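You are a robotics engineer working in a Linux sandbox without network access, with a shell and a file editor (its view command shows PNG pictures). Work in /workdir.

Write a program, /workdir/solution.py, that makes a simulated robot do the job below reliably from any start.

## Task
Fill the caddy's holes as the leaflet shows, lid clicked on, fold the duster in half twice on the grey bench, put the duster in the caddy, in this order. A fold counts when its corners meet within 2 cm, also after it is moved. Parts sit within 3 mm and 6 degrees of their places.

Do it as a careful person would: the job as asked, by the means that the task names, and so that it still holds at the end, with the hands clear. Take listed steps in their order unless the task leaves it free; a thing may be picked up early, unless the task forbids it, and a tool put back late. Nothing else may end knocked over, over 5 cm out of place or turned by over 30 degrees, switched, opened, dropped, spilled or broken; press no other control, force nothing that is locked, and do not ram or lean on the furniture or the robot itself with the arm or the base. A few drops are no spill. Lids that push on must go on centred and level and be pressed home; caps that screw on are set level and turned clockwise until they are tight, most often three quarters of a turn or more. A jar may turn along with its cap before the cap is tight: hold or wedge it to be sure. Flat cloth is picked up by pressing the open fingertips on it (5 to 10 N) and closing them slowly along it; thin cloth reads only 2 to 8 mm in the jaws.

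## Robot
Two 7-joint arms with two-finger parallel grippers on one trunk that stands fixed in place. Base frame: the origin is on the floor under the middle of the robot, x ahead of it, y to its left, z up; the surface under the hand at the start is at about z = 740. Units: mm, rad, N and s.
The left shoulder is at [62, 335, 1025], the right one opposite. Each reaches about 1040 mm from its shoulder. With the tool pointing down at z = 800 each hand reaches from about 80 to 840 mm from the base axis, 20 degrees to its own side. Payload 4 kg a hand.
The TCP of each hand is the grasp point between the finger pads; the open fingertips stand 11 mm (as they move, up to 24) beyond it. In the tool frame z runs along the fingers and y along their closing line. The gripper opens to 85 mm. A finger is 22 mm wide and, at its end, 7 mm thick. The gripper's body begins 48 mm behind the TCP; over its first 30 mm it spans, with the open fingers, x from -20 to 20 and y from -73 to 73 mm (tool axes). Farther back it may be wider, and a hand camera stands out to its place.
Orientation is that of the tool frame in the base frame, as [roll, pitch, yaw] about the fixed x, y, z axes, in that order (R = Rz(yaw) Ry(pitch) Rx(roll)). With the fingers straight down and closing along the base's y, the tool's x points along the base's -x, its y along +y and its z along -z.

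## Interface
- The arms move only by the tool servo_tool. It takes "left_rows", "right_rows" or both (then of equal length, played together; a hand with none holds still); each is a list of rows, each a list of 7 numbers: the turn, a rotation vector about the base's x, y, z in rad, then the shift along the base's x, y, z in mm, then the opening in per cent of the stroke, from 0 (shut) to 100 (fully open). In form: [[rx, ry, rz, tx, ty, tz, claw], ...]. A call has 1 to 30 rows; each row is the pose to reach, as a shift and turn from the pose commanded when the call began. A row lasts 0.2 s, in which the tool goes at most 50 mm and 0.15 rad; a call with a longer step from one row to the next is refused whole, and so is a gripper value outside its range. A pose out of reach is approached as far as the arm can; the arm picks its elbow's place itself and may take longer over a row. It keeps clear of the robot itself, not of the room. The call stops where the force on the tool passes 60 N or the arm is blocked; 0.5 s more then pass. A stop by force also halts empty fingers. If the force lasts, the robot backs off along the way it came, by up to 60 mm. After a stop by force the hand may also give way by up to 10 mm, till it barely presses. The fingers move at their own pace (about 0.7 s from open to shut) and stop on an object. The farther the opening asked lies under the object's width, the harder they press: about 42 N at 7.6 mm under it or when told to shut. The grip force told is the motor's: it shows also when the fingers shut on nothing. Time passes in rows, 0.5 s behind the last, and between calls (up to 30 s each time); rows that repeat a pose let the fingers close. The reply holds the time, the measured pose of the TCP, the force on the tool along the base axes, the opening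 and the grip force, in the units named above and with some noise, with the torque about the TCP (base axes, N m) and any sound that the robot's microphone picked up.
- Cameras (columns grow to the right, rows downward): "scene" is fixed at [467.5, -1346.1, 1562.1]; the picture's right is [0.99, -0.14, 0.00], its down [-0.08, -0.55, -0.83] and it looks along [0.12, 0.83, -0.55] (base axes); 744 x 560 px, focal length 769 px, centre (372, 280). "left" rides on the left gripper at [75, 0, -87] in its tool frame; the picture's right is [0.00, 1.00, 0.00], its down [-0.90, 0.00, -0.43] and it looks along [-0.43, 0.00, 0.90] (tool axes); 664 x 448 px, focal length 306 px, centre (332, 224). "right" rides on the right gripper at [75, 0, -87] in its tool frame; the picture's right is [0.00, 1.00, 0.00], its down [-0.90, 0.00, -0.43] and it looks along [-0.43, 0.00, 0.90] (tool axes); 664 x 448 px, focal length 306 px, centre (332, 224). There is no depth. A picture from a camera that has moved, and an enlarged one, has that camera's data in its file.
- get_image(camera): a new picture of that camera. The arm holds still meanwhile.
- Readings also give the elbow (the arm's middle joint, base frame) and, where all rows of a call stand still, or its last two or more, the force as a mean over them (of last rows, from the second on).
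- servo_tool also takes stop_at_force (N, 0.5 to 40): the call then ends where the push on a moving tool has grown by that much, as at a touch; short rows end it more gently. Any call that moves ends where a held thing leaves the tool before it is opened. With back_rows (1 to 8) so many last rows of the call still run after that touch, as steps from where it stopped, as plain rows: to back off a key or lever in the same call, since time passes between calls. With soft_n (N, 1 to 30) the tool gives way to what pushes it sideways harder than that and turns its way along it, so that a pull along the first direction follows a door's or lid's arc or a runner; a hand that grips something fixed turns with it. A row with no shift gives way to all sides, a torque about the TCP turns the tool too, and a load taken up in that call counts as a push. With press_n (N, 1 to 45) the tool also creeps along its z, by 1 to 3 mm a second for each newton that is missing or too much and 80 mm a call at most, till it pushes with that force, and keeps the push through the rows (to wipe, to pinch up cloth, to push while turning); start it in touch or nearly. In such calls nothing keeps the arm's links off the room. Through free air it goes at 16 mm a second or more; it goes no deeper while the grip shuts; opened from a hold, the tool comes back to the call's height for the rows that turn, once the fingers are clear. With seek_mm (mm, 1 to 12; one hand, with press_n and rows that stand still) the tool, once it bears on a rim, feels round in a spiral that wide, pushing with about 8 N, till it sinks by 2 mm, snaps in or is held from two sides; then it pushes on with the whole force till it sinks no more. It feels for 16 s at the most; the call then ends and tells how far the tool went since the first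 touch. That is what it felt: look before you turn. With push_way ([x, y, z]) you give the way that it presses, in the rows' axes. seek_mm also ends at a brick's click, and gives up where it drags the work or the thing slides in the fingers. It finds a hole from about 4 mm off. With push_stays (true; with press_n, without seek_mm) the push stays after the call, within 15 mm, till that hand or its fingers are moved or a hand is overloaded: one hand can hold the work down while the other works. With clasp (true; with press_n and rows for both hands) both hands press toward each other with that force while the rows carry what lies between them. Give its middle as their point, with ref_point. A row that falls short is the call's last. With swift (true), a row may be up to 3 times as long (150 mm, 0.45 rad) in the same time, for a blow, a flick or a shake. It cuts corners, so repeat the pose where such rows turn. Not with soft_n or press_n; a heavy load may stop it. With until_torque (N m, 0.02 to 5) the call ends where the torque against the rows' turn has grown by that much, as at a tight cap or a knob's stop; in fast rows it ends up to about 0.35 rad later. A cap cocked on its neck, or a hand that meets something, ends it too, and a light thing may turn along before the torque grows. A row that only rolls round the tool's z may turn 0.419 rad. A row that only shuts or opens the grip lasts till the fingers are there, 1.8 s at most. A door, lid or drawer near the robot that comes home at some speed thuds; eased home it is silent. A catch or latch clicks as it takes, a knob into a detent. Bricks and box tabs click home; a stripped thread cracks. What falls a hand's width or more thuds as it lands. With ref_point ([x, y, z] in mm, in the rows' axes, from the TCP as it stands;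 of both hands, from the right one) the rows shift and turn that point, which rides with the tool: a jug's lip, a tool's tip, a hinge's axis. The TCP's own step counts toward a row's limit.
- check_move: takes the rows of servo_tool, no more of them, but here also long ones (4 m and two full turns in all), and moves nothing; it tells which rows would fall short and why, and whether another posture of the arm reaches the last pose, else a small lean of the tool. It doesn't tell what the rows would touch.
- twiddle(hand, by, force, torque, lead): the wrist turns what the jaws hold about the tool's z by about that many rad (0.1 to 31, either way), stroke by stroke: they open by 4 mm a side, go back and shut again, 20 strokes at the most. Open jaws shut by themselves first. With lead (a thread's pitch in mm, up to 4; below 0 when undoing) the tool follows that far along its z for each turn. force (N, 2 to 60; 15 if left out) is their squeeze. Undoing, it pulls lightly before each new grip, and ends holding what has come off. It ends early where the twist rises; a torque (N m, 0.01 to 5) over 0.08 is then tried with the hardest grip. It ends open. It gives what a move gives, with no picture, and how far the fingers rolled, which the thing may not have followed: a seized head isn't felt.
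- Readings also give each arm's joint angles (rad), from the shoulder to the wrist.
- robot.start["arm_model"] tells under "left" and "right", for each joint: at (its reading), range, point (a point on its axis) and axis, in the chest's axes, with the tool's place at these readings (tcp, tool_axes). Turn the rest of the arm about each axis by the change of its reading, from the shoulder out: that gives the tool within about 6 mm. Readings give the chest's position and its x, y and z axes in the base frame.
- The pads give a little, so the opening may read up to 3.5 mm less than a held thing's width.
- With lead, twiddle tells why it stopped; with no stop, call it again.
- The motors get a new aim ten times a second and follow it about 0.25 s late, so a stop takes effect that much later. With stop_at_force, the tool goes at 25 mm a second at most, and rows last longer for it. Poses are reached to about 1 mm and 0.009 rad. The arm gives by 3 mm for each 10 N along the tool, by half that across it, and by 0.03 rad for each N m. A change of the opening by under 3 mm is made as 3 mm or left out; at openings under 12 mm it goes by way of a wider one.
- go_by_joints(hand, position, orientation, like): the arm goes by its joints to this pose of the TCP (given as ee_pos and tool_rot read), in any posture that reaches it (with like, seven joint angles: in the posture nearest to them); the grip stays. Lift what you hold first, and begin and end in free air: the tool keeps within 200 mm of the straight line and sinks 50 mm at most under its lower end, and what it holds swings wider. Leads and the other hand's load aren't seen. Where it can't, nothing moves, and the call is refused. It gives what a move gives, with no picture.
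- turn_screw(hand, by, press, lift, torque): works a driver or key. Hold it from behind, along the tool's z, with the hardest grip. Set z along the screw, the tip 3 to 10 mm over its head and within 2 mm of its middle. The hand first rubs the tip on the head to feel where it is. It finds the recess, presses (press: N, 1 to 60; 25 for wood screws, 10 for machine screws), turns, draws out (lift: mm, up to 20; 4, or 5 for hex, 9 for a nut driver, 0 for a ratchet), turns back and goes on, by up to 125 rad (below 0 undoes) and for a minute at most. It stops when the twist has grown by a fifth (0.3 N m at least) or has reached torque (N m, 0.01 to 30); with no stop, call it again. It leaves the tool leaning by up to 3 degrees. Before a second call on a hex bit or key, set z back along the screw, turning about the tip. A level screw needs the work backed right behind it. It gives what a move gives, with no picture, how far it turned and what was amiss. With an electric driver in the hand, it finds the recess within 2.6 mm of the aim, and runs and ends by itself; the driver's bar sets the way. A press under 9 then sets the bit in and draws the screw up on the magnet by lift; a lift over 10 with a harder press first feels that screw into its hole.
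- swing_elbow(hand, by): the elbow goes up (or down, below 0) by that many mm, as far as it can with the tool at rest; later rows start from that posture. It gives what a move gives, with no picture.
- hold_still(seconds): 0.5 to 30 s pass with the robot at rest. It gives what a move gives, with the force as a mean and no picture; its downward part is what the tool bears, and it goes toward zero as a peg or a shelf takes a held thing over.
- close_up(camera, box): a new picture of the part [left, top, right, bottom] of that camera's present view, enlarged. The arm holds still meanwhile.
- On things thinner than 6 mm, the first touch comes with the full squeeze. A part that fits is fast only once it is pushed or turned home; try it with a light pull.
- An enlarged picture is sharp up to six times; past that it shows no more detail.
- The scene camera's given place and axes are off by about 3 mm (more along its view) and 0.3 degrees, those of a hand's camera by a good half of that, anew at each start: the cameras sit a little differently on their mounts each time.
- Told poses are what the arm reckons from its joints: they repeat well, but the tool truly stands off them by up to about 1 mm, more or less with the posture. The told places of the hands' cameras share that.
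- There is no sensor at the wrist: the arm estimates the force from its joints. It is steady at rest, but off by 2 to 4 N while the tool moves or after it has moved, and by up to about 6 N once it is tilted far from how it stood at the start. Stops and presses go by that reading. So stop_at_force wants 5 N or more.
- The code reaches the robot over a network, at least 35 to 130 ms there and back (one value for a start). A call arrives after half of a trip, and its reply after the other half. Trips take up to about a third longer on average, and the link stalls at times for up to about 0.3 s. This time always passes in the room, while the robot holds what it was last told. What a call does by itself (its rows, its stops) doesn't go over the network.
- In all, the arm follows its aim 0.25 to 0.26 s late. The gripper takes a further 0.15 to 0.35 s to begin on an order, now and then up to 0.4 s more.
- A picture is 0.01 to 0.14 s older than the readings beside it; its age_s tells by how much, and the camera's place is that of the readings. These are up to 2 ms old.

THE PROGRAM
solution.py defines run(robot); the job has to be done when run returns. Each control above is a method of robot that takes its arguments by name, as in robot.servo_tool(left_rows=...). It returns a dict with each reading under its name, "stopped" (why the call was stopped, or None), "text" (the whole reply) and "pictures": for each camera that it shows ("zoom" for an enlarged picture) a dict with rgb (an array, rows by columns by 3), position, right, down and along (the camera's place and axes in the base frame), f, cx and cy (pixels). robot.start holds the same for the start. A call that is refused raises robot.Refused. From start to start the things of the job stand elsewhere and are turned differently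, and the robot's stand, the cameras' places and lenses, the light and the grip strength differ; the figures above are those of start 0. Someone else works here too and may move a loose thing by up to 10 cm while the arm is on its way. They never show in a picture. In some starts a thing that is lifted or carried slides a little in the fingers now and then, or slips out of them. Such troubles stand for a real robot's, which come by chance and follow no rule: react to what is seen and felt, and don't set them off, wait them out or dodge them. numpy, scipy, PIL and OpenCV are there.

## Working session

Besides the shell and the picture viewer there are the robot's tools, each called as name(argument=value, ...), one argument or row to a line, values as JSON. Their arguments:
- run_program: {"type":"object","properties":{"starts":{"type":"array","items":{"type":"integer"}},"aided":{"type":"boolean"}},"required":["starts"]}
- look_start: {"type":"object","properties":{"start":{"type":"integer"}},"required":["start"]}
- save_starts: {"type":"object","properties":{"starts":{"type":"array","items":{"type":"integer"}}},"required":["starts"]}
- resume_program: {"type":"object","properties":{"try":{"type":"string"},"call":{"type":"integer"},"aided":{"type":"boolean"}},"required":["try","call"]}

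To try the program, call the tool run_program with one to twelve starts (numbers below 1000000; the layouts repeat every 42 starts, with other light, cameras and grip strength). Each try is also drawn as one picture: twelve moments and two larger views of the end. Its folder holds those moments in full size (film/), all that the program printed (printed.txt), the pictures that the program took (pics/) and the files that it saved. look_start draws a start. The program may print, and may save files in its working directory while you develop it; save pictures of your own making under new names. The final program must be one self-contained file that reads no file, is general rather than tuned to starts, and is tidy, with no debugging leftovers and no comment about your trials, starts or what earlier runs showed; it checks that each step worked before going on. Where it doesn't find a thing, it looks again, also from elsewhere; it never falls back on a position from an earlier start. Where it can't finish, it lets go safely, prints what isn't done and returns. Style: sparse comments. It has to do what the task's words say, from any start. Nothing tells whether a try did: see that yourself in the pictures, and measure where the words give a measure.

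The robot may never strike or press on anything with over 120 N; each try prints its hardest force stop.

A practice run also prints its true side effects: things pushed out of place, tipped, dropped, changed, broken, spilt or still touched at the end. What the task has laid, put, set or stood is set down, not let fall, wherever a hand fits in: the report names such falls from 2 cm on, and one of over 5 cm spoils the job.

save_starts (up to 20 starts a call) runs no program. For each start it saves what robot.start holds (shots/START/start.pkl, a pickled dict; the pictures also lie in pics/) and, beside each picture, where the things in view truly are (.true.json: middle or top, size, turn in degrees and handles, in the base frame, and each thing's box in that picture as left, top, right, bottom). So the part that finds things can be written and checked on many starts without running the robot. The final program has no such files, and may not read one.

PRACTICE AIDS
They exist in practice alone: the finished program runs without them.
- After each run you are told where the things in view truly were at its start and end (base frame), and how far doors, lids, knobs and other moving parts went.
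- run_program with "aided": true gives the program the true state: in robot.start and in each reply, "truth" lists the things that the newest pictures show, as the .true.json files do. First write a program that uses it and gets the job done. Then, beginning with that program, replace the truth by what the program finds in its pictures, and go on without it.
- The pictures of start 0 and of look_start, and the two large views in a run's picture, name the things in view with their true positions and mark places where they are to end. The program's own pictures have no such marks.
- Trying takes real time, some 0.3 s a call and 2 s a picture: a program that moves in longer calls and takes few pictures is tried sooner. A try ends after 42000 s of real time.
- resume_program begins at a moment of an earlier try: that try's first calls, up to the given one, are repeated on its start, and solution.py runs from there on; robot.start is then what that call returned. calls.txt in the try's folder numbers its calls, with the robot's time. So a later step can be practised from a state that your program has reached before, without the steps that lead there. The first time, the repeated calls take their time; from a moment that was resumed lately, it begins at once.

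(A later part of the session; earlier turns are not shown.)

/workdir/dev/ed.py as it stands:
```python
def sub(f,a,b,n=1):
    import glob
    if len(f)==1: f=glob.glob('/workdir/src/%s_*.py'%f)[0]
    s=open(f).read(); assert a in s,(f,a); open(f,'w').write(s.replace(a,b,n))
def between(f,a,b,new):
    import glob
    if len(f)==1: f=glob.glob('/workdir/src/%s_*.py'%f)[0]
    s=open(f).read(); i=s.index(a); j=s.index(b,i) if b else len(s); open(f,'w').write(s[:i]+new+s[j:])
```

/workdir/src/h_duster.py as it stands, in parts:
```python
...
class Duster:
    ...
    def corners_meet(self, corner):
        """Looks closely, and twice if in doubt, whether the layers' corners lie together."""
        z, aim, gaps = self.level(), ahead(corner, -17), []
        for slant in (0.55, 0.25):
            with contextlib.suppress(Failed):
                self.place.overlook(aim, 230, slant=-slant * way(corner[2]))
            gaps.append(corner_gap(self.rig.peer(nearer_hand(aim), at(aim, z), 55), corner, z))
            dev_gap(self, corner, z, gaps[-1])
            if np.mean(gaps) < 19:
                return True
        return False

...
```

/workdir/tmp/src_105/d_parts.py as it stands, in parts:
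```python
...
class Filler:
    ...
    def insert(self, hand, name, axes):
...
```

```bash
cd /workdir && for r in runs/105_*; do echo "$r: $(tail -1 $r/trace.txt | cut -c1-40) steps $(grep -c NEAT' [0-9]' $r/notes.txt)"; done; python3 - <<'E'
import sys; sys.path.insert(0,'dev')
from ed import *
sub('h','if np.mean(gaps) < 19:','if np.mean(gaps) < 16.6:')
E
time python3 tmp/m1.py | cut -c1-170
```

```text
runs/105_start462: 551 t1157.0 (3402s) servo_tool {'right_r steps 11
runs/105_start464: 1007 t2247.6 (7185s) servo_tool {'right_ steps 22
runs/105_start465: 1102 t2230.2 (6544s) servo_tool {'right_ steps 29
runs/105_start466: 340 t672.1 (1849s) servo_tool {'right_ro steps 6
runs/105_start469: 384 t806.4 (2130s) servo_tool {'right_ro steps 7
runs/105_start470: 316 t661.6 (1782s) servo_tool {'right_ro steps 6
runs/105_start477: 317 t656.7 (1837s) servo_tool {'right_ro steps 5
runs/105_start480: 451 t940.7 (2131s) servo_tool {'right_ro steps 8
runs/105_start486: 612 t1233.8 (3280s) servo_tool {'right_r steps 14
runs/105_start488: 810 t1772.8 (6172s) servo_tool {'right_r steps 14
runs/105_start493: 491 t1012.9 (3066s) servo_tool {'right_r steps 7
runs/105_start495: 1179 t2483.7 (6704s) servo_tool {'right_ steps 28
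0 E415 y0 j1 0.12:8 ok [' [621. 98. -1.6] [ 5.70 '] w[1.1 1.1 1.1 1. 0.9 0.1 0.8 1.2 0.3]
1 E215 y0 j1 -0.01:8 ok [' [466. 158. -1.6] [ 4.96 '] w[0.5 1. 0.2 1. 0.1 0. 1. 1.3 0.2]
2 E465 y0 j1 0.12:8 ok [' [671. -98. 1.6] [ 6.08 '] w[1.2 1.2 1.2 1.1 1. 0.4 1. 1.1 0.8]
3 E215 y0 j1 -0.01:8 ok [' [466. 118. -1.6] [ 4.97 '] w[0.7 1. 0.4 0.9 0. 0. 1. 1.3 0.4]
4 E365 y0 j1 0.12:8 ok [' [571. 98. -1.6] [ 5.54 '] w[0.7 0.7 0.7 0.7 0.5 0. 0.7 1.2 0.7]
5 E315 y0 j1 0.11:2 ok [' [521. 98. -1.6] [ 5.09 '] w[0.5 0.6 0.7 0.6 0.4 0. 1.2 1.2 0.5]
6 E315 y0 j1 0.11:2 ok [' [521. 98. -1.6] [ 5.09 '] w[0.5 0.6 0.7 0.6 0.4 0. 1.2 1.2 0.5]
7 E265 y0 j1 0.09:8 ok [' [471. 98. -1.6] [ 4.97 '] w[0.5 0.9 0.5 0.9 0. 0. 1.1 1.3 0. ]
8 E415 y0 j1 0.12:8 ok [' [621. 98. -1.6] [ 5.70 '] w[1.1 1.1 1.1 1. 0.9 0.1 0.8 1.2 0.6]
9 E215 y0 j1 -0.01:8 ok [' [466. 138. -1.6] [ 4.97 '] w[0.6 1. 0.4 1. 0. 0. 1. 1.3 0.3]
10 E315 y0 j1 0.11:2 ok [' [521. -98. 1.6] [ 5.09 '] w[0.5 0.6 0.6 0.6 0.4 0. 1.2 1.2 0.5]
11 E415 y0 j1 0.12:8 ok [' [621. 118. -1.6] [ 5.67 '] w[1.2 1.2 1.1 1.1 0.9 0.1 0.8 1.2 0.9]
12 E265 y0 j1 0.03:8 ok [' [471. 98. -1.6] [ 4.97 '] w[0.5 0.9 0.5 0.9 0. 0. 1.1 1.3 0.6]
13 E365 y0 j1 0.12:8 ok [' [571. 98. -1.6] [ 5.54 '] w[0.7 0.8 0.7 0.8 0.6 0. 0.7 1.2 0.2]
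14 E415 y0 j1 0.12:8 ok [' [621. 158. -1.6] [ 5.63 '] w[1.4 0.8 1. 0.9 0.6 0. 0.8 1.2 0.3]
15 E465 y0 j1 0.12:8 ok [' [671. 118. -1.6] [ 6.04 '] w[1.3 0.9 0.8 1.3 1.1 0.4 1. 1.1 0.4]
16 E315 y0 j1 0.11:2 ok [' [521. 98. -1.6] [ 5.09 '] w[0.5 0.6 0.7 0.6 0.4 0. 1.2 1.2 0.3]
17 E315 y0 j1 0.09:0 turn lay_out:217 hand_over_hand:178 take:103 go:115 travel:214[] ROUTE fault right 1 30.38 [389.2 138. 829.1] [-0.8 0.3 -0.3 1.9 0.1 1. 0.4] | ROUTE 
18 E215 y0 j1 -0.01:8 ok [' [466. 98. -1.6] [ 4.97 '] w[0.5 1. 0.6 0.9 0. 0. 1. 1.3 0.2]
19 E265 y0 j1 0.09:8 ok [' [471. 98. -1.6] [ 4.97 '] w[0.5 0.9 0.5 0.9 0. 0. 1.1 1.3 0.4]
20 E365 y40 j1 0.10:0 ok [' [571. 198. -1.6] [ 5.32 '] w[1.1 1. 0.9 1. 0.8 0. 1.1 1.2 0.7]
21 E315 y0 j1 0.11:2 ok [' [521. 98. -1.6] [ 5.09 '] w[0.5 0.6 0.7 0.6 0.4 0. 1.2 1.2 0.3]
22 E365 y40 j1 0.10:0 ok [' [571. 198. -1.6] [ 5.32 '] w[1.1 0.7 0.7 1. 0.8 0. 1.1 1.2 0.4]
23 E315 y0 j1 0.11:2 ok [' [521. 98. -1.6] [ 5.09 '] w[0.5 0.6 0.7 0.6 0.4 0. 1.2 1.2 0.9]
24 E365 y100 j1 0.10:0 ok [' [571. 142. -1.6] [ 5.56 '] w[1. 0.9 0.8 1. 0.7 0. 0.9 1.3 0.5]
25 E415 y0 j1 0.12:8 ok [' [621. 98. -1.6] [ 5.70 '] w[1.1 1.1 1.1 1. 0.9 0.1 0.8 1.2 0.6]
26 E365 y0 j1 0.12:8 ok [' [571. -98. 1.6] [ 5.54 '] w[0.7 0.6 0.4 0.9 0.8 0. 0.7 1.2 0.7]
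27 E315 y0 j1 0.11:2 ok [' [521. -98. 1.6] [ 5.09 '] w[0.5 0.6 0.6 0.6 0. 0. 1.2 1.2 0. ]
28 E365 y0 j1 0.12:8 ok [' [571. 98. -1.6] [ 5.54 '] w[0.7 0.8 0.7 0.8 0.6 0. 0.7 1.2 0.4]
29 E265 y0 j1 0.09:8 ok [' [471. 98. -1.6] [ 4.97 '] w[0.5 0.9 0.5 0.9 0. 0. 1.1 1.3 0.4]
30 E365 y0 j1 0.12:8 ok [' [571. 98. -1.6] [ 5.54 '] w[0.7 0.8 0.7 0.8 0.6 0. 0.7 1.2 0.9]
31 E265 y60 j1 0.00:1 ok [' [471. 198. -1.6] [ 4.95 '] w[0.6 0.9 0.4 0.9 0.3 0.1 1.2 1.3 0. ]
32 E265 y0 j1 0.09:8 ok [' [471. 98. -1.6] [ 4.97 '] w[0.5 0.9 0.5 0.9 0. 0. 1.1 1.3 0.7]
33 E465 y0 j1 0.12:8 ok [' [671. 98. -1.6] [ 6.06 '] w[1.2 0.7 1.3 0.9 0.6 0.4 1. 1.1 0.6]
34 E315 y0 j1 0.11:2 ok [' [521. -98. 1.6] [ 2.64 '] w[0.5 0.6 0.5 0.6 0.1 0. 1.2 1.2 0.5]
35 E415 y0 j1 0.12:8 ok [' [621. 98. -1.6] [ 5.70 '] w[0.8 1.2 1. 1.1 0.9 0.1 0.8 1.2 0.5]
36 E315 y-60 j1 0.09:0 ok [' [ 521. -218. 1.6 5.07 '] w[0.7 0.8 0.7 0.7 0.6 0.3 0.7 1.3 0.5]
37 E315 y0 j1 0.11:2 ok [' [521. 98. -1.6] [ 5.09 '] w[0.5 0.6 0.7 0.6 0.4 0. 1.2 1.2 0.5]
38 E315 y0 j1 0.09:0 turn lay_out:217 hand_over_hand:178 take:103 go:115 travel:214[] ROUTE fault right 1 31.52 [389.2 118. 829.1] [-0.8 0.3 -0.3 1.9 0.1 1. 0.4] | ROUTE 
39 E215 y0 j1 -0.01:8 ok [' [466. 98. -1.6] [ 4.97 '] w[0.5 1. 0.6 0.9 0. 0. 1. 1.3 0.6]
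40 E365 y0 j1 0.09:0 ok [' [571. 138. -1.6] [ 5.51 '] w[0.7 1.3 1.1 1.2 1. 0. 0.7 1.2 0.4]
41 E365 y0 j1 0.12:8 ok [' [571. 98. -1.6] [ 5.54 '] w[0.7 0.8 0.7 0.8 0.6 0. 0.7 1.2 0.4]
real	1m52.549s
user	3m37.452s
sys	0m0.139s
```

```bash
cd /workdir && grep -v ">>" runs/105_start465/notes.txt | awk -F'[][ ]' '($2>=925 && $2<=1110)' | grep -v -e CHECKP -e box -e NEAT | cut -c1-190; awk '$1>=1025 && $1<=1036' runs/105_start465/trace.txt | cut -c1-330
```

```text
[925 t1894] LOOK 0 area 1.00 [[630, -131, 744], [325, -124, 741], [324, 180, 741], [620, 162, 754]] sides [293, 305, 304, 296] open 0.97 top 754.00 w 85.20 84.70
[925 t1894] near edge 305.31 0.75 1.14 0.14 (2, 5) (1, 2)
[935 t1916] drawn [[503, -144, 744], [197, -131, 785], [202, 168, 729], [494, 151, 753]] sides [295, 309, 304, 293] open 0.99 top 790.00 w 3.60 2.90
[938 t1918] near 215.62 [193.3 147.7] [ 195.6 -126.1]
[941 t1930] scooped [3.1, 0.0]
[949 t1943] TROUBLE the duster's edge did not come into the jaws
[957 t1953] LOOK 0 area 0.98 [[498, -161, 743], [207, -144, 736], [212, 169, 741], [508, 133, 753]] sides [294, 291, 313, 298] open 0.97 top 758.00 w 85.20 85.20
[957 t1953] near edge 311.75 0.75 1.07 0.09 (2, 1) (1, 7)
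[957 t1953] SAY C
[957 t1953] PASS lr 2.60 0 [(2, 47), (1, 52)] | [250.6  13.5  -0. ] [570.  20.   0.]
[962 t1967] shut [1.9, 13.9]
[963 t1968] pinched [1.9, 13.7] [-0.2, -0.1]
[963 t1968] lifted [[481, -161, 744], [244, -135, 759], [242, 164, 763], [485, 134, 753]] sides [295, 238, 299, 245] open 0.82 top 805.00 w 1.90 13.70
[970 t1979] pulls 246.39 266.39 [-1.3   0.1   0.7   0.2   0.65  3.75]
[970 t1979] span 256.39
[970 t1979] hanging [[396, -157, 846], [363, -134, 1053], [358, 178, 1056], [385, 134, 833]] sides [291, 210, 312, 228] open 0.10 top 1098.00 w 1.90 13.20
[977 t1996] LOOK 0 area 0.74 GLANCE [[390, -149, 741], [547, -118, 742], [554, 166, 752], [386, 134, 750]] sides [283, 160, 284, 171] open 0.72 top 797.00 w 1.90 85.20
[983 t2004] LOOK 0 area 0.77 [[389, -149, 741], [546, -117, 742], [551, 181, 746], [387, 134, 751]] sides [283, 160, 298, 170] open 0.77 top 762.00 w 85.20 85.20
[983 t2004] near edge 305.42 1.09 0.99 0.18 (3, 28) (0, 16)
[993 t2028] drawn [[212, -133, 707], [372, -102, 742], [387, 196, 746], [215, 152, 749]] sides [288, 166, 298, 177] open 0.74 top 759.00 w 4.10 3.60
[996 t2030] near 215.62 [197.7 164.7] [ 202.6 -110.8]
[999 t2044] scooped [2.4, 0.0]
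[1007 t2056] TROUBLE the duster's edge did not come into the jaws
[1015 t2066] LOOK 0 area 0.80 [[210, -135, 740], [401, -90, 741], [411, 203, 746], [242, 145, 746]] sides [281, 196, 293, 178] open 0.81 top 759.00 w 85.20 85.20
[1015 t2066] near edge 308.98 1.64 0.64 0.21 (3, 36) (0, 2)
[1025 t2084] drawn [[207, -134, 725], [391, -90, 741], [396, 204, 747], [226, 146, 742]] sides [281, 189, 294, 179] open 0.80 top 759.00 w 3.10 3.60
[1028 t2086] near 215.62 [201.2 150.8] [ 199.8 -106.3]
[1035 t2100] TROUBLE the hands did not reach their places
[1042 t2108] LOOK 0 area 0.84 [[242, -134, 741], [433, -89, 742], [440, 206, 746], [253, 143, 741]] sides [277, 196, 295, 197] open 0.84 top 759.00 w 84.70 85.20
[1042 t2108] near edge 316.13 2.14 0.48 0.41 (3, 39) (0, 1)
[1052 t2127] drawn [[205, -137, 727], [391, -90, 741], [394, 205, 746], [215, 147, 718]] sides [284, 192, 295, 190] open 0.80 top 759.00 w 3.10 3.60
[1055 t2129] near 215.50 [196.4 147.2] [ 198.5 -105.8]
[1058 t2143] scooped [0.0, 1.9]
[1066 t2155] TROUBLE the hands did not reach their places
[1073 t2163] LOOK 0 area 0.85 [[227, -138, 741], [421, -92, 741], [431, 203, 746], [206, 178, 736]] sides [316, 199, 295, 226] open 0.85 top 759.00 w 84.70 84.70
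[1073 t2163] near edge 312.77 0.71 0.58 0.08 (3, 4) (0, 2)
[1073 t2163] SAY C
[1073 t2163] PASS lr 1.93 0 [(3, 51), (0, 48)] | [256.9  21.9   0.1] [570.  20.   0.]
[1079 t2184] shut [1.9, 8.4]
[1080 t2186] pinched [1.9, 1.7] [-0.2, -0.1]
[1080 t2186] lifted [[267, -126, 789], [396, -91, 741], [405, 204, 746], [243, 175, 771]] sides [302, 142, 295, 166] open 0.71 top 804.00 w 1.90 1.70
[1087 t2197] pulls 256.01 276.01 [-1.55 -0.19  0.85  0.2   0.2   3.5 ]
[1087 t2197] span 266.01
[1087 t2197] hanging [[372, -138, 1085], [374, -87, 792], [373, 223, 834], [360, 176, 1066]] sides [314, 297, 312, 237] open 0.12 top 1100.00 w 1.90 1.70
[1094 t2213] LOOK 0 area 0.87 GLANCE [[571, -136, 777], [298, -85, 741], [347, 227, 741], [563, 172, 743]] sides [309, 280, 315, 222] open 0.85 top 781.00 w 85.20 1.70
[1100 t2222] LOOK 0 area 0.87 [[546, -130, 772], [298, -85, 741], [347, 227, 741], [579, 177, 742]] sides [310, 253, 315, 237] open 0.87 top 776.00 w 85.20 85.20
1025 t2084.5 (6252s) servo_tool {'left_rows': 2, 'right_rows': 2} l [230.5 151.4 802.4] hd-89 lean[ 8. 17.] w3.1 F[0.  0.9 0.1] J[ 0.5  0.7 -0.8  2.3  1.   0.9 -0.6] r [ 229.4 -114.3  803.2] hd89 lean[  8. -10.] w3.6 F[-0.1  0.9 -1.2] J[ 0.5  0.6 -0.8  2.3  1.   0.8 -0.6]  C[[207, -134, 725], [391, -90, 741], [396, 204, 747], [2
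1026 t2086.3 (6254s) servo_tool {'left_rows': 3, 'right_rows': 3} l [206.9 157.5 793.2] hd-87 lean[22. 17.] w70.3 F[-0.8  1.7  1.7] J[ 1.   0.7 -0.7  2.4  1.1  0.9 -1.1] r [ 207.3 -119.8  792.8] hd88 lean[ 23. -10.] w70.3 F[2.1 0.3 1. ] J[ 1.   0.7 -0.6  2.4  1.2  0.8 -1.2]  C[[207, -134, 725], [391, -90, 741], [396, 204, 747], 
1027 t2086.3 (6255s) close_up {'camera': 'left', 'box': [182, 109, 593, 386]}  
1028 t2086.3 (6256s) close_up {'camera': 'right', 'box': [68, 116, 479, 394]}  
1029 t2089.9 (6258s) servo_tool {'left_rows': 7, 'right_rows': 7} l [228.2 148.  748.2] hd-87 lean[22. 18.] w85.2 F[-0.3  1.8 -0.3] J[ 1.5  0.7  0.2  2.4  1.   0.4 -0.8] r [ 226.9 -104.3  743.7] hd88 lean[ 23. -11.] w85.2 F[-0.1  0.7  1.3] J[ 1.   0.8 -0.5  2.4  1.4  0.8 -1.3]  C[[207, -134, 725], [391, -90, 741], [396, 204, 747
1030 t2092.4 (6260s) servo_tool {'left_rows': 5, 'right_rows': 5} l [335.9 150.7 811.7] hd-88 lean[ 8. 17.] w4.8 F[0.  2.  0.3] J[ 0.7  0.6 -0.3  2.1  0.7  0.7  0.1] r [ 335.3 -113.4  811.8] hd89 lean[  9. -10.] w4.1 F[ 0.2 -0.8  0.6] J[ 0.2  0.7 -0.9  2.1  1.1  1.  -0.3]  C[[207, -134, 725], [391, -90, 741], [396, 204, 747], [2
1031 t2094.4 (6261s) servo_tool {'left_rows': 3, 'right_rows': 3} l [335.9 150.5 778.6] hd-89 lean[ 8. 17.] w4.8 F[0.4 2.1 1.3] J[ 0.7  0.6 -0.2  2.2  0.8  0.7 -0. ] r [ 336.3 -113.7  778.6] hd89 lean[  8. -10.] w4.1 F[0.6 0.5 2. ] J[ 0.3  0.8 -0.9  2.1  1.1  0.9 -0.4]  C[[207, -134, 725], [391, -90, 741], [396, 204, 747], [226,
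1032 t2095.6 (6263s) servo_tool {'left_rows': 3, 'right_rows': 3} l [336.1 150.6 770.6] hd-89 lean[ 8. 17.] w4.8 F[-0.1  1.4  1.2] J[ 0.7  0.7 -0.2  2.2  0.8  0.6 -0. ] r [ 336.8 -113.4  770.8] hd89 lean[  9. -10.] w4.1 F[-0.5  1.3  1.9] J[ 0.3  0.8 -0.8  2.1  1.2  0.9 -0.4]  C[[207, -134, 725], [391, -90, 741], [396, 204, 747],
1033 t2096.8 (6266s) servo_tool {'left_rows': 3, 'right_rows': 3, 'press_n': 10, 'push_way': [0, 0, -1]} l [336.6 150.5 767.8] hd-89 lean[ 9. 17.] w4.3 F[-0.3  2.5  8.4] J[ 0.7  0.7 -0.2  2.2  0.8  0.6 -0.1] r [ 336.6 -113.5  766.8] hd89 lean[  9. -10.] w3.6 F[ 0.4 -0.3  6.2] J[ 0.3  0.8 -0.8  2.1  1.2  0.9 -0.4]  C[[207, -134, 
1034 t2099.2 (6273s) servo_tool {'left_rows': 9, 'right_rows': 9, 'press_n': 10, 'push_way': [0, 0, -1]} l [386.8 150.3 767.5] hd-89 lean[ 8. 17.] w4.8 F[-2.3  1.8  9.5] J[ 0.6  0.7 -0.2  2.   0.8  0.7  0.1] r [ 383.9 -112.8  766.7] hd89 lean[  8. -10.] w4.8 F[-7.8 -0.5 12.1] J[ 0.2  0.9 -0.8  2.   1.1  0.9 -0.2]  C[[241, -134, 
1035 t2100.2 (6276s) servo_tool {'left_rows': 2, 'right_rows': 2} l [386.4 151.3 803.8] hd-89 lean[ 8. 17.] w4.8 F[0.3 2.1 0.4] J[ 0.6  0.6 -0.3  2.   0.7  0.8  0.2] r [ 386.4 -113.6  803.2] hd89 lean[  8. -10.] w4.1 F[ 1.2  0.3 -1.3] J[ 0.2  0.8 -0.9  2.   1.1  1.  -0.1]  C[[242, -134, 741], [433, -89, 742], [440, 206, 746], [2
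1036 t2101.4 (6277s) servo_tool {'left_rows': 2, 'right_rows': 2} l [386.3 150.8 870.3] hd-89 lean[ 8. 17.] w4.8 F[0.8 0.9 0.8] J[ 0.5  0.5 -0.3  2.   0.6  0.9  0.3] r [ 386.4 -113.9  869.9] hd89 lean[  8. -10.] w4.1 F[ 1.1  0.1 -0.8] J[ 0.1  0.7 -1.   1.9  0.9  1.1  0. ]  C[[242, -134, 741], [433, -89, 742], [440, 206, 746], [2
```

```bash
cd /workdir && python3 dev/build.py tmp/built.py && sed -n 1,400p tmp/built.py
```

```text
undefined set()
twice []
2784 lines, longest 144
"""Fills the caddy, then spreads the duster, folds it in half twice and lays it in the caddy's tray."""
import collections
import contextlib
import copy
import itertools
import math

import cv2
import numpy as np
from scipy import ndimage, optimize
from scipy.spatial.transform import Rotation

HANDS = ("left", "right")
OTHER = {"left": "right", "right": "left"}
SIDE = {"left": 1.0, "right": -1.0}
SHOULDER = {"left": np.array([60.0, 330.0, 1025.0]), "right": np.array([60.0, -330.0, 1025.0])}
UPPER_ARM, FOREARM, WRIST_TO_TCP = 421.0, 314.5, 309.5
WRIST_REACH = 712.0
MAST_ROOM = 95.0
STROKE = 85.0
CAMERA_AT = np.array([75.0, 0.0, -87.3])
CAMERA_AXES = np.array([[0.0, 1.0, 0.0], [-0.9022, 0.0, -0.4313], [-0.4313, 0.0, 0.9022]]).T
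BENCH_Z = 740.0
UP = np.array([0.0, 0.0, 1.0])


class Failed(Exception):
    """A step that did not work."""


def unit(v):
    v = np.asarray(v, float)
    return v / max(norm(v), 1e-9)


def norm(v):
    return math.hypot(*v)


def wrap(a, period=2 * math.pi):
    return (a + period / 2) % period - period / 2


def at(xy, z):
    return np.array([xy[0], xy[1], z], float)


def way(angle):
    return np.array([math.cos(angle), math.sin(angle)])


def bearing(v):
    return math.atan2(v[1], v[0])


def across(v):
    return np.array([-v[1], v[0]])


def turn(vector):
    return Rotation.from_rotvec(vector).as_matrix()


def tool_axes(heading, pitch=0.0):
    """Fingers down with the camera towards heading; pitch swings the fingertips that way."""
    c, s, cp, sp = math.cos(heading), math.sin(heading), math.cos(pitch), math.sin(pitch)
    return np.array([[c * cp, s, c * sp], [s * cp, -c, s * sp], [sp, 0.0, -cp]])


def leaning(heading, lean):
    """Like tool_axes, with the fingertips swung along the level vector lean by its length."""
    return turn([lean[1], -lean[0], 0.0]) @ tool_axes(heading)


def split_axes(axes):
    """The heading and the lean of a tool orientation."""
    z = axes[:, 2]
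    lean = unit(z[:2]) * math.atan2(norm(z[:2]), -z[2])
    return math.atan2(axes[1, 0] + axes[0, 1], axes[0, 0] - axes[1, 1]), lean


def wrist_of(hand, pos, axes):
    return np.asarray(pos) - WRIST_TO_TCP * axes[:, 2] - SHOULDER[hand]


def wrist_roll(hand, pos, axes, joints=None):
    """How far the camera is turned from pointing away from the shoulder."""
    spin, bend, roll = (plain_posture(hand, pos, axes) if joints is None else joints)[4:]
    rough = -SIDE[hand] * (roll + spin * max(math.cos(bend), 0))
    return rough + wrap(split_axes(axes)[0] - bearing(wrist_of(hand, pos, axes)) - rough)


def hinge(index, angle):
    """The turn of one joint: even joints roll about the link, odd ones bend it."""
    c, s = math.cos(angle), math.sin(angle)
    return np.array([[c, 0, s], [0, 1, 0], [-s, 0, c]] if index % 2 else [[c, -s, 0], [s, c, 0], [0, 0, 1]])


def senses(hand):
    return np.array([-SIDE[hand], 1, SIDE[hand], 1, SIDE[hand], 1, SIDE[hand]])


def chain(hand, joints):
    """The places and axes of an arm's joints, and the pose of its tool."""
    frame, point, points, axes = np.eye(3), SHOULDER[hand], [], []
    for index, (sense, length) in enumerate(zip(senses(hand), (0, 0, UPPER_ARM, 0, FOREARM, 0, WRIST_TO_TCP))):
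        points.append(point)
        axes.append(sense * frame[:, 2 - index % 2])
        frame = frame @ hinge(index, sense * joints[index])
        point = point + length * frame[:, 2]
    return np.array(points), np.array(axes), point, frame * [-1, -1, 1]


def rehearse(hand, joints, poses):
    """The postures that an arm takes on its way through these closely spaced poses."""
    postures = []
    for pos, axes in poses:
        for _ in range(2):
            points, hinges, tcp, tool = chain(hand, joints)
            jacobian = np.r_[np.cross(hinges, tcp - points).T / 1000, hinges.T]
            error = np.r_[(pos - tcp) / 1000, np.cross(tool.T, axes.T).sum(0) / 2]
            joints = joints + jacobian.T @ np.linalg.solve(jacobian @ jacobian.T + 1e-4 * np.eye(6), error)
        postures.append(joints)
    return postures


def ball_joint(frame):
    """The roll, bend and roll that make up a turn."""
    return bearing(frame[:, 2]), math.acos(max(-1, min(1, frame[2, 2]))), math.atan2(frame[2, 1], -frame[2, 0])


def plain_posture(hand, pos, axes, swivel=0.0):
    """The joint angles for a pose with the elbow straight up, or swung outward by swivel."""
    wrist = wrist_of(hand, pos, axes)
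    span, rise = norm(wrist), math.atan2(wrist[2], norm(wrist[:2]))
    lift, dip = (math.acos(max(-1, min(1, (a * a + span * span - b * b) / (2 * a * span))))
                 for a, b in ((UPPER_ARM, FOREARM), (FOREARM, UPPER_ARM)))
    shoulder = bearing(wrist), math.pi / 2 - rise - lift, 0
    upper = hinge(0, shoulder[0]) @ hinge(1, shoulder[1])
    if swivel:
        upper = turn(-SIDE[hand] * swivel * unit(wrist)) @ upper
        shoulder = ball_joint(upper)
    return senses(hand) * [*shoulder, lift + dip, *ball_joint((upper @ hinge(1, lift + dip)).T @ axes * [-1, -1, 1])]


def backhand_posture(hand, pos, axes, swivel):
    """Like plain_posture, with the wrist bent the other way."""
    return wrap(plain_posture(hand, pos, axes, swivel) * [1, 1, 1, 1, 1, -1, 1] + [0, 0, 0, 0, math.pi, 0, math.pi])


def joint_strain(joints):
    """Zero for an easy posture, one or more near the end of a joint's range or with a joint stretched straight."""
    swing, _, twist, elbow, spin, bend, roll = joints
    return max(0.0, 1 + max((0.51 - elbow) / 0.53, (elbow - 2.46) / 0.14, (0.2 - bend) / 0.25, (bend - 1.96) / 0.2,
                            (abs(roll) - 2.6) / 0.7, (max(abs(spin), abs(twist), abs(swing) + 0.6) - 2.5) / 0.8))


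def strain(hand, pos, axes):
    wrist, joints = wrist_of(hand, pos, axes), plain_posture(hand, pos, axes)
    return max(joint_strain(joints), 1 + (norm(wrist) - WRIST_REACH) / 70, 1 + (170 - norm(wrist[:2])) / 60,
               1 + (0.06 - joints[1]) / 0.15, 1 + (MAST_ROOM - norm((wrist + SHOULDER[hand])[:2])) / 60)


def fingertip(width):
    """How far the fingertips stand beyond the TCP at this opening."""
    return math.sqrt(57.15 ** 2 - (width / 2 - 4.9) ** 2) - 32.4


def eased(count):
    t = np.arange(1, count + 1) / count
    return 0.5 * t + 0.25 * (1 - np.cos(math.pi * t))


class Rig:
    """The robot's arms and cameras, in absolute poses and millimetres of opening."""

    def __init__(self, robot):
        self.robot = robot
        self.state = dict(robot.start)
        self.claw = {hand: STROKE for hand in HANDS}
        self.mount = {hand: np.zeros(3) for hand in HANDS}
        self.cast = {}
        self.lens = {}
        self.sounds = ""

    def call(self, name, **arguments):
        try:
            reply = getattr(self.robot, name)(**arguments)
        except self.robot.Refused as refusal:
            raise Failed(f"the robot refused {name}") from refusal
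        self.state.update(reply)
        self.sounds += str(reply.get("heard", ""))
        return reply

    def pos(self, hand):
        return np.array(self.state[hand + "_ee_pos"], float)

    def axes(self, hand):
        return Rotation.from_euler("xyz", self.state[hand + "_tool_rot"]).as_matrix()

    def width(self, hand):
        return self.state[hand + "_width"]

    def is_loaded(self, hand):
        return self.width(hand) > self.claw[hand] + 4

    def force(self, hand):
        return np.array(self.state[hand + "_ft_force"], float)

    def joints(self, hand):
        return np.array(self.state[hand + "_joint angles"], float)

    def roll(self, hand):
        return wrist_roll(hand, self.pos(hand), self.axes(hand), self.joints(hand))

    def play(self, tracks, **options):
        """Runs lists of (position, axes, opening), one for each hand, at five a second."""
        count = len(next(iter(tracks.values())))
        origin = {hand: (self.pos(hand), self.axes(hand)) for hand in tracks}
        for first in range(0, count, 30):
            rows = {}
            for hand, track in tracks.items():
                pos, axes = origin[hand]
                part = track[first:first + 30]
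                rows[hand + "_rows"] = [
                    [*map(float, Rotation.from_matrix(r @ axes.T).as_rotvec()), *map(float, p - pos),
                     float(np.clip(100 * w / STROKE, 0, 100))] for p, r, w in part]
                origin[hand] = part[-1][:2]
                self.claw[hand] = part[-1][2]
            reply = self.call("servo_tool", **rows, **options)
            if reply["stopped"]:
                break
        return reply

    def leg(self, hand, start, goal, roll):
        """The straight way between two poses that keeps the wrist in range, and its length in rows."""
        heading, lean = split_axes(start[1])
        goal_heading, goal_lean = split_axes(goal[1])
        swing = wrap(bearing(wrist_of(hand, *goal)) - bearing(wrist_of(hand, *start)))
        rough = wrist_roll(hand, *goal) - roll + swing
        spin = wrap(goal_heading - heading)
        if abs(spin) > 0.15 and self.joints(hand)[5] > -0.3:
            spin = rough + wrap(spin - rough)

        def pose(t):
            return start[0] + t * (goal[0] - start[0]), leaning(heading + t * spin, lean + t * (goal_lean - lean))
        return pose, norm(goal[0] - start[0]), abs(spin) + norm(goal_lean - lean)

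    def legs(self, hand, goals):
        start, roll = (self.pos(hand), self.axes(hand)), self.roll(hand)
        for pos, axes in goals:
            goal = start[0] if pos is None else np.asarray(pos, float), start[1] if axes is None else axes
            yield self.leg(hand, start, goal, roll)
            start, roll = goal, wrist_roll(hand, *goal) if axes is not None else roll

    def poses_along(self, hand, goals):
        return [pose(t) for pose, length, angle in self.legs(hand, goals)
                for t in np.linspace(0, 1, 2 + int(length / 20 + angle / 0.2))]

    def follow(self, routes, claws=None, speed=185.0, **options):
        """Takes the hands together through their lists of (position, axes); None keeps what a hand has."""
        tracks = {hand: [] for hand in routes}
        claws = {**self.claw, **{hand: w for hand, w in (claws or {}).items() if w is not None}}
        for legs in zip(*(self.legs(hand, goals) for hand, goals in routes.items())):
            count = max(math.ceil(max(length / (0.2 * speed), angle / 0.112, 1)) for _, length, angle in legs)
            for hand, (pose, _, _) in zip(routes, legs):
                tracks[hand] += [(*pose(t), claws[hand]) for t in eased(count)]
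        return self.play(tracks, **options)

    def reach(self, routes, claws=None, speed=185.0):
        """Like follow, where the hands have to arrive."""
        self.follow(routes, claws, speed)
        if not all(self.is_at(hand, *poses[-1], 12) for hand, poses in routes.items()):
            raise Failed("the hands did not reach their places")

    def move(self, hand, pos=None, axes=None, claw=None, **options):
        return self.follow({hand: [(pos, axes)]}, {hand: claw}, **options)

    def shift(self, hand, by, **options):
        return self.move(hand, self.pos(hand) + by, **options)

    def jaws(self, openings, rows=1, **options):
        """Takes the jaws of each hand to an opening, evenly over so many rows."""
        tracks = {hand: [(self.pos(hand), self.axes(hand), w)
                         for w in np.linspace(self.claw[hand], goal, rows + 1)[1:]]
                  for hand, goal in openings.items()}
        return self.play({hand: track + track[-1:] * 2 for hand, track in tracks.items()}, **options)

    def look(self, camera, box=None):
        if box is None:
            picture = self.call("get_image", camera=camera)["pictures"][camera]
        else:
            picture = self.call("close_up", camera=camera, box=[int(b) for b in box])["pictures"]["zoom"]
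        return self.view_of(camera, picture)

    def peer(self, hand, point, radius):
        """An enlarged picture from a hand of what lies round a point."""
        local = CAMERA_AXES.T @ (self.axes(hand).T @ (point - self.pos(hand)) - CAMERA_AT)
        lens = self.lens[hand]
        half = np.minimum(lens.size / lens.size[1] * max(radius * lens.f / local[2], 40), lens.size / 2)
        middle = np.clip(lens.f * local[:2] / local[2] + lens.centre, half, lens.size - half)
        return self.look(hand, [*(middle - half), *(middle + half)])

    def unwind(self, hand, pos, axes, posture=None):
        """Goes to a pose by the joints, into a posture or else with the elbow up."""
        posture = plain_posture(hand, pos, axes) if posture is None else posture
        self.call("go_by_joints", hand=hand, position=[float(p) for p in pos], like=posture.tolist(),
                  orientation=[float(a) for a in Rotation.from_matrix(axes).as_euler("xyz")])

    def is_at(self, hand, pos, axes, within=6.0):
        return norm(self.pos(hand) - pos) < within and Rotation.from_matrix(self.axes(hand) @ axes.T).magnitude() < 0.05

    def view_of(self, camera, picture):
        view = View(picture, self.cast.get(camera))
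        if camera in HANDS:
            view.ride(self.pos(camera), self.axes(camera), self.width(camera), self.mount[camera])
            self.lens.setdefault(camera, view)
        return view


class View:
    """A picture with its camera. Its tones are log red/green, blue/green and brightness against the bench."""

    def __init__(self, picture, cast=None):
        self.rgb = np.ascontiguousarray(picture["rgb"], np.uint8)
        self.origin = np.array(picture["position"], float)
        self.frame = np.array([picture["right"], picture["down"], picture["along"]], float).T
        self.f = float(picture["f"])
        self.centre = np.array([picture["cx"], picture["cy"]], float) - 0.5
        self.size = np.array(self.rgb.shape[1::-1])
        self.open = np.ones(self.rgb.shape[:2], np.float32)
        self.log = np.log(self.rgb.astype(np.float32) + 8)
        self.tensors = {}
        self.balance(cast)

    def balance(self, cast, bench=None):
        red, green, blue = cv2.split(cv2.GaussianBlur(self.log, (0, 0), 0.8))
        tones = np.dstack([red - green, blue - green, green])
        low, high = bench or ((400, -600), (800, 500))
        pixels = np.dstack(np.meshgrid(np.arange(0, self.size[0], 6), np.arange(0, self.size[1], 6)))
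        ground = self.on_level(pixels, BENCH_Z)[..., :2]
        some = tones[::6, ::6]
        on_bench = np.all((ground > low) & (ground < high), -1)

        def greys(tone, within):
            grey = np.all(np.abs(some[..., :2] - tone) < within, -1) & (some[..., 2] > 4.2)
            return next(some[chosen] for chosen in (grey & on_bench, grey, np.ones_like(grey)) if chosen.sum() >= 100)

        usual = np.median(greys(bench_tone(greys(0, 0.3)) if cast is None else cast, 0.06), 0)
        self.cast = usual[:2] if cast is None else cast
        self.tones = tones - np.float32([*self.cast, usual[2]])

    def ride(self, pos, axes, width, offset):
        """Corrects the place of a hand's camera and blanks out its own fingers."""
        self.origin = self.origin + axes @ offset
        half, tip = width / 2, fingertip(width)
        boxes = [((-12, 12), (half - 1, half + 10), (tip - 40, tip + 1)),
                 ((-12, 12), (half, half + 16), (tip - 45, tip - 6)),
                 ((-19, 19), (half + 2, half + 36), (tip - 62, tip - 37)),
                 ((-20, 20), (0, 75), (-70, -47))]
        for box, side in itertools.product(boxes, (1, -1)):
            self.blank(pos + (lattice(*box) * [1, side, 1]) @ axes.T)

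    def blank(self, points):
        """Leaves out the part of the picture that a convex thing with these points covers."""
        pixels = np.clip(self.project(points), -5000, 5000).astype(np.int32)
        self.open = cv2.fillConvexPoly(self.open.copy(), cv2.convexHull(pixels), 0.0)

    def without(self, things, heap=()):
        """This view with these things left out, and the yellow that reaches these places on the bench."""
        view = copy.copy(self)
        if len(heap):
            labels = cv2.connectedComponents(cv2.dilate(self.yellow().astype(np.uint8), np.ones((3, 3))))[1]
            pixels = self.project(np.c_[heap, np.full(len(heap), BENCH_Z + 14)])
            columns, rows = pixels[np.all((pixels > 0) & (pixels < self.size - 1), 1)].astype(int).T
            view.open = self.open * ~(np.isin(labels, labels[rows, columns]) & (labels > 0))
        for points in things:
            if np.all((points - self.origin) @ self.frame[:, 2] > 5):
                view.blank(points)
        return view

    def yellow(self):
        """Where the picture shows the duster."""
        red, blue, light = cv2.split(self.tones)
        sure = (blue < -0.6) & (red < 0.4) & (light > -0.9) & (self.open > 0)
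        likely = (blue < -0.33 - 0.3 * np.maximum(red - 0.1, 0)) & (red < 0.42)
        count, labels = cv2.connectedComponents(likely.astype(np.uint8), connectivity=4)
        votes = np.bincount(labels[sure], minlength=count)
        return likely & (votes > max(30, 0.03 * votes.max()))[labels]

    def project(self, points):
        local = (np.asarray(points) - self.origin) @ self.frame
        return self.f * local[..., :2] / np.maximum(local[..., 2:], 1e-3) + self.centre

    def rays(self, pixels):
        flat = (np.asarray(pixels, float) - self.centre) / self.f
        return np.concatenate([flat, np.ones_like(flat[..., :1])], -1) @ self.frame.T

    def on_level(self, pixels, z):
        rays = self.rays(pixels)
```

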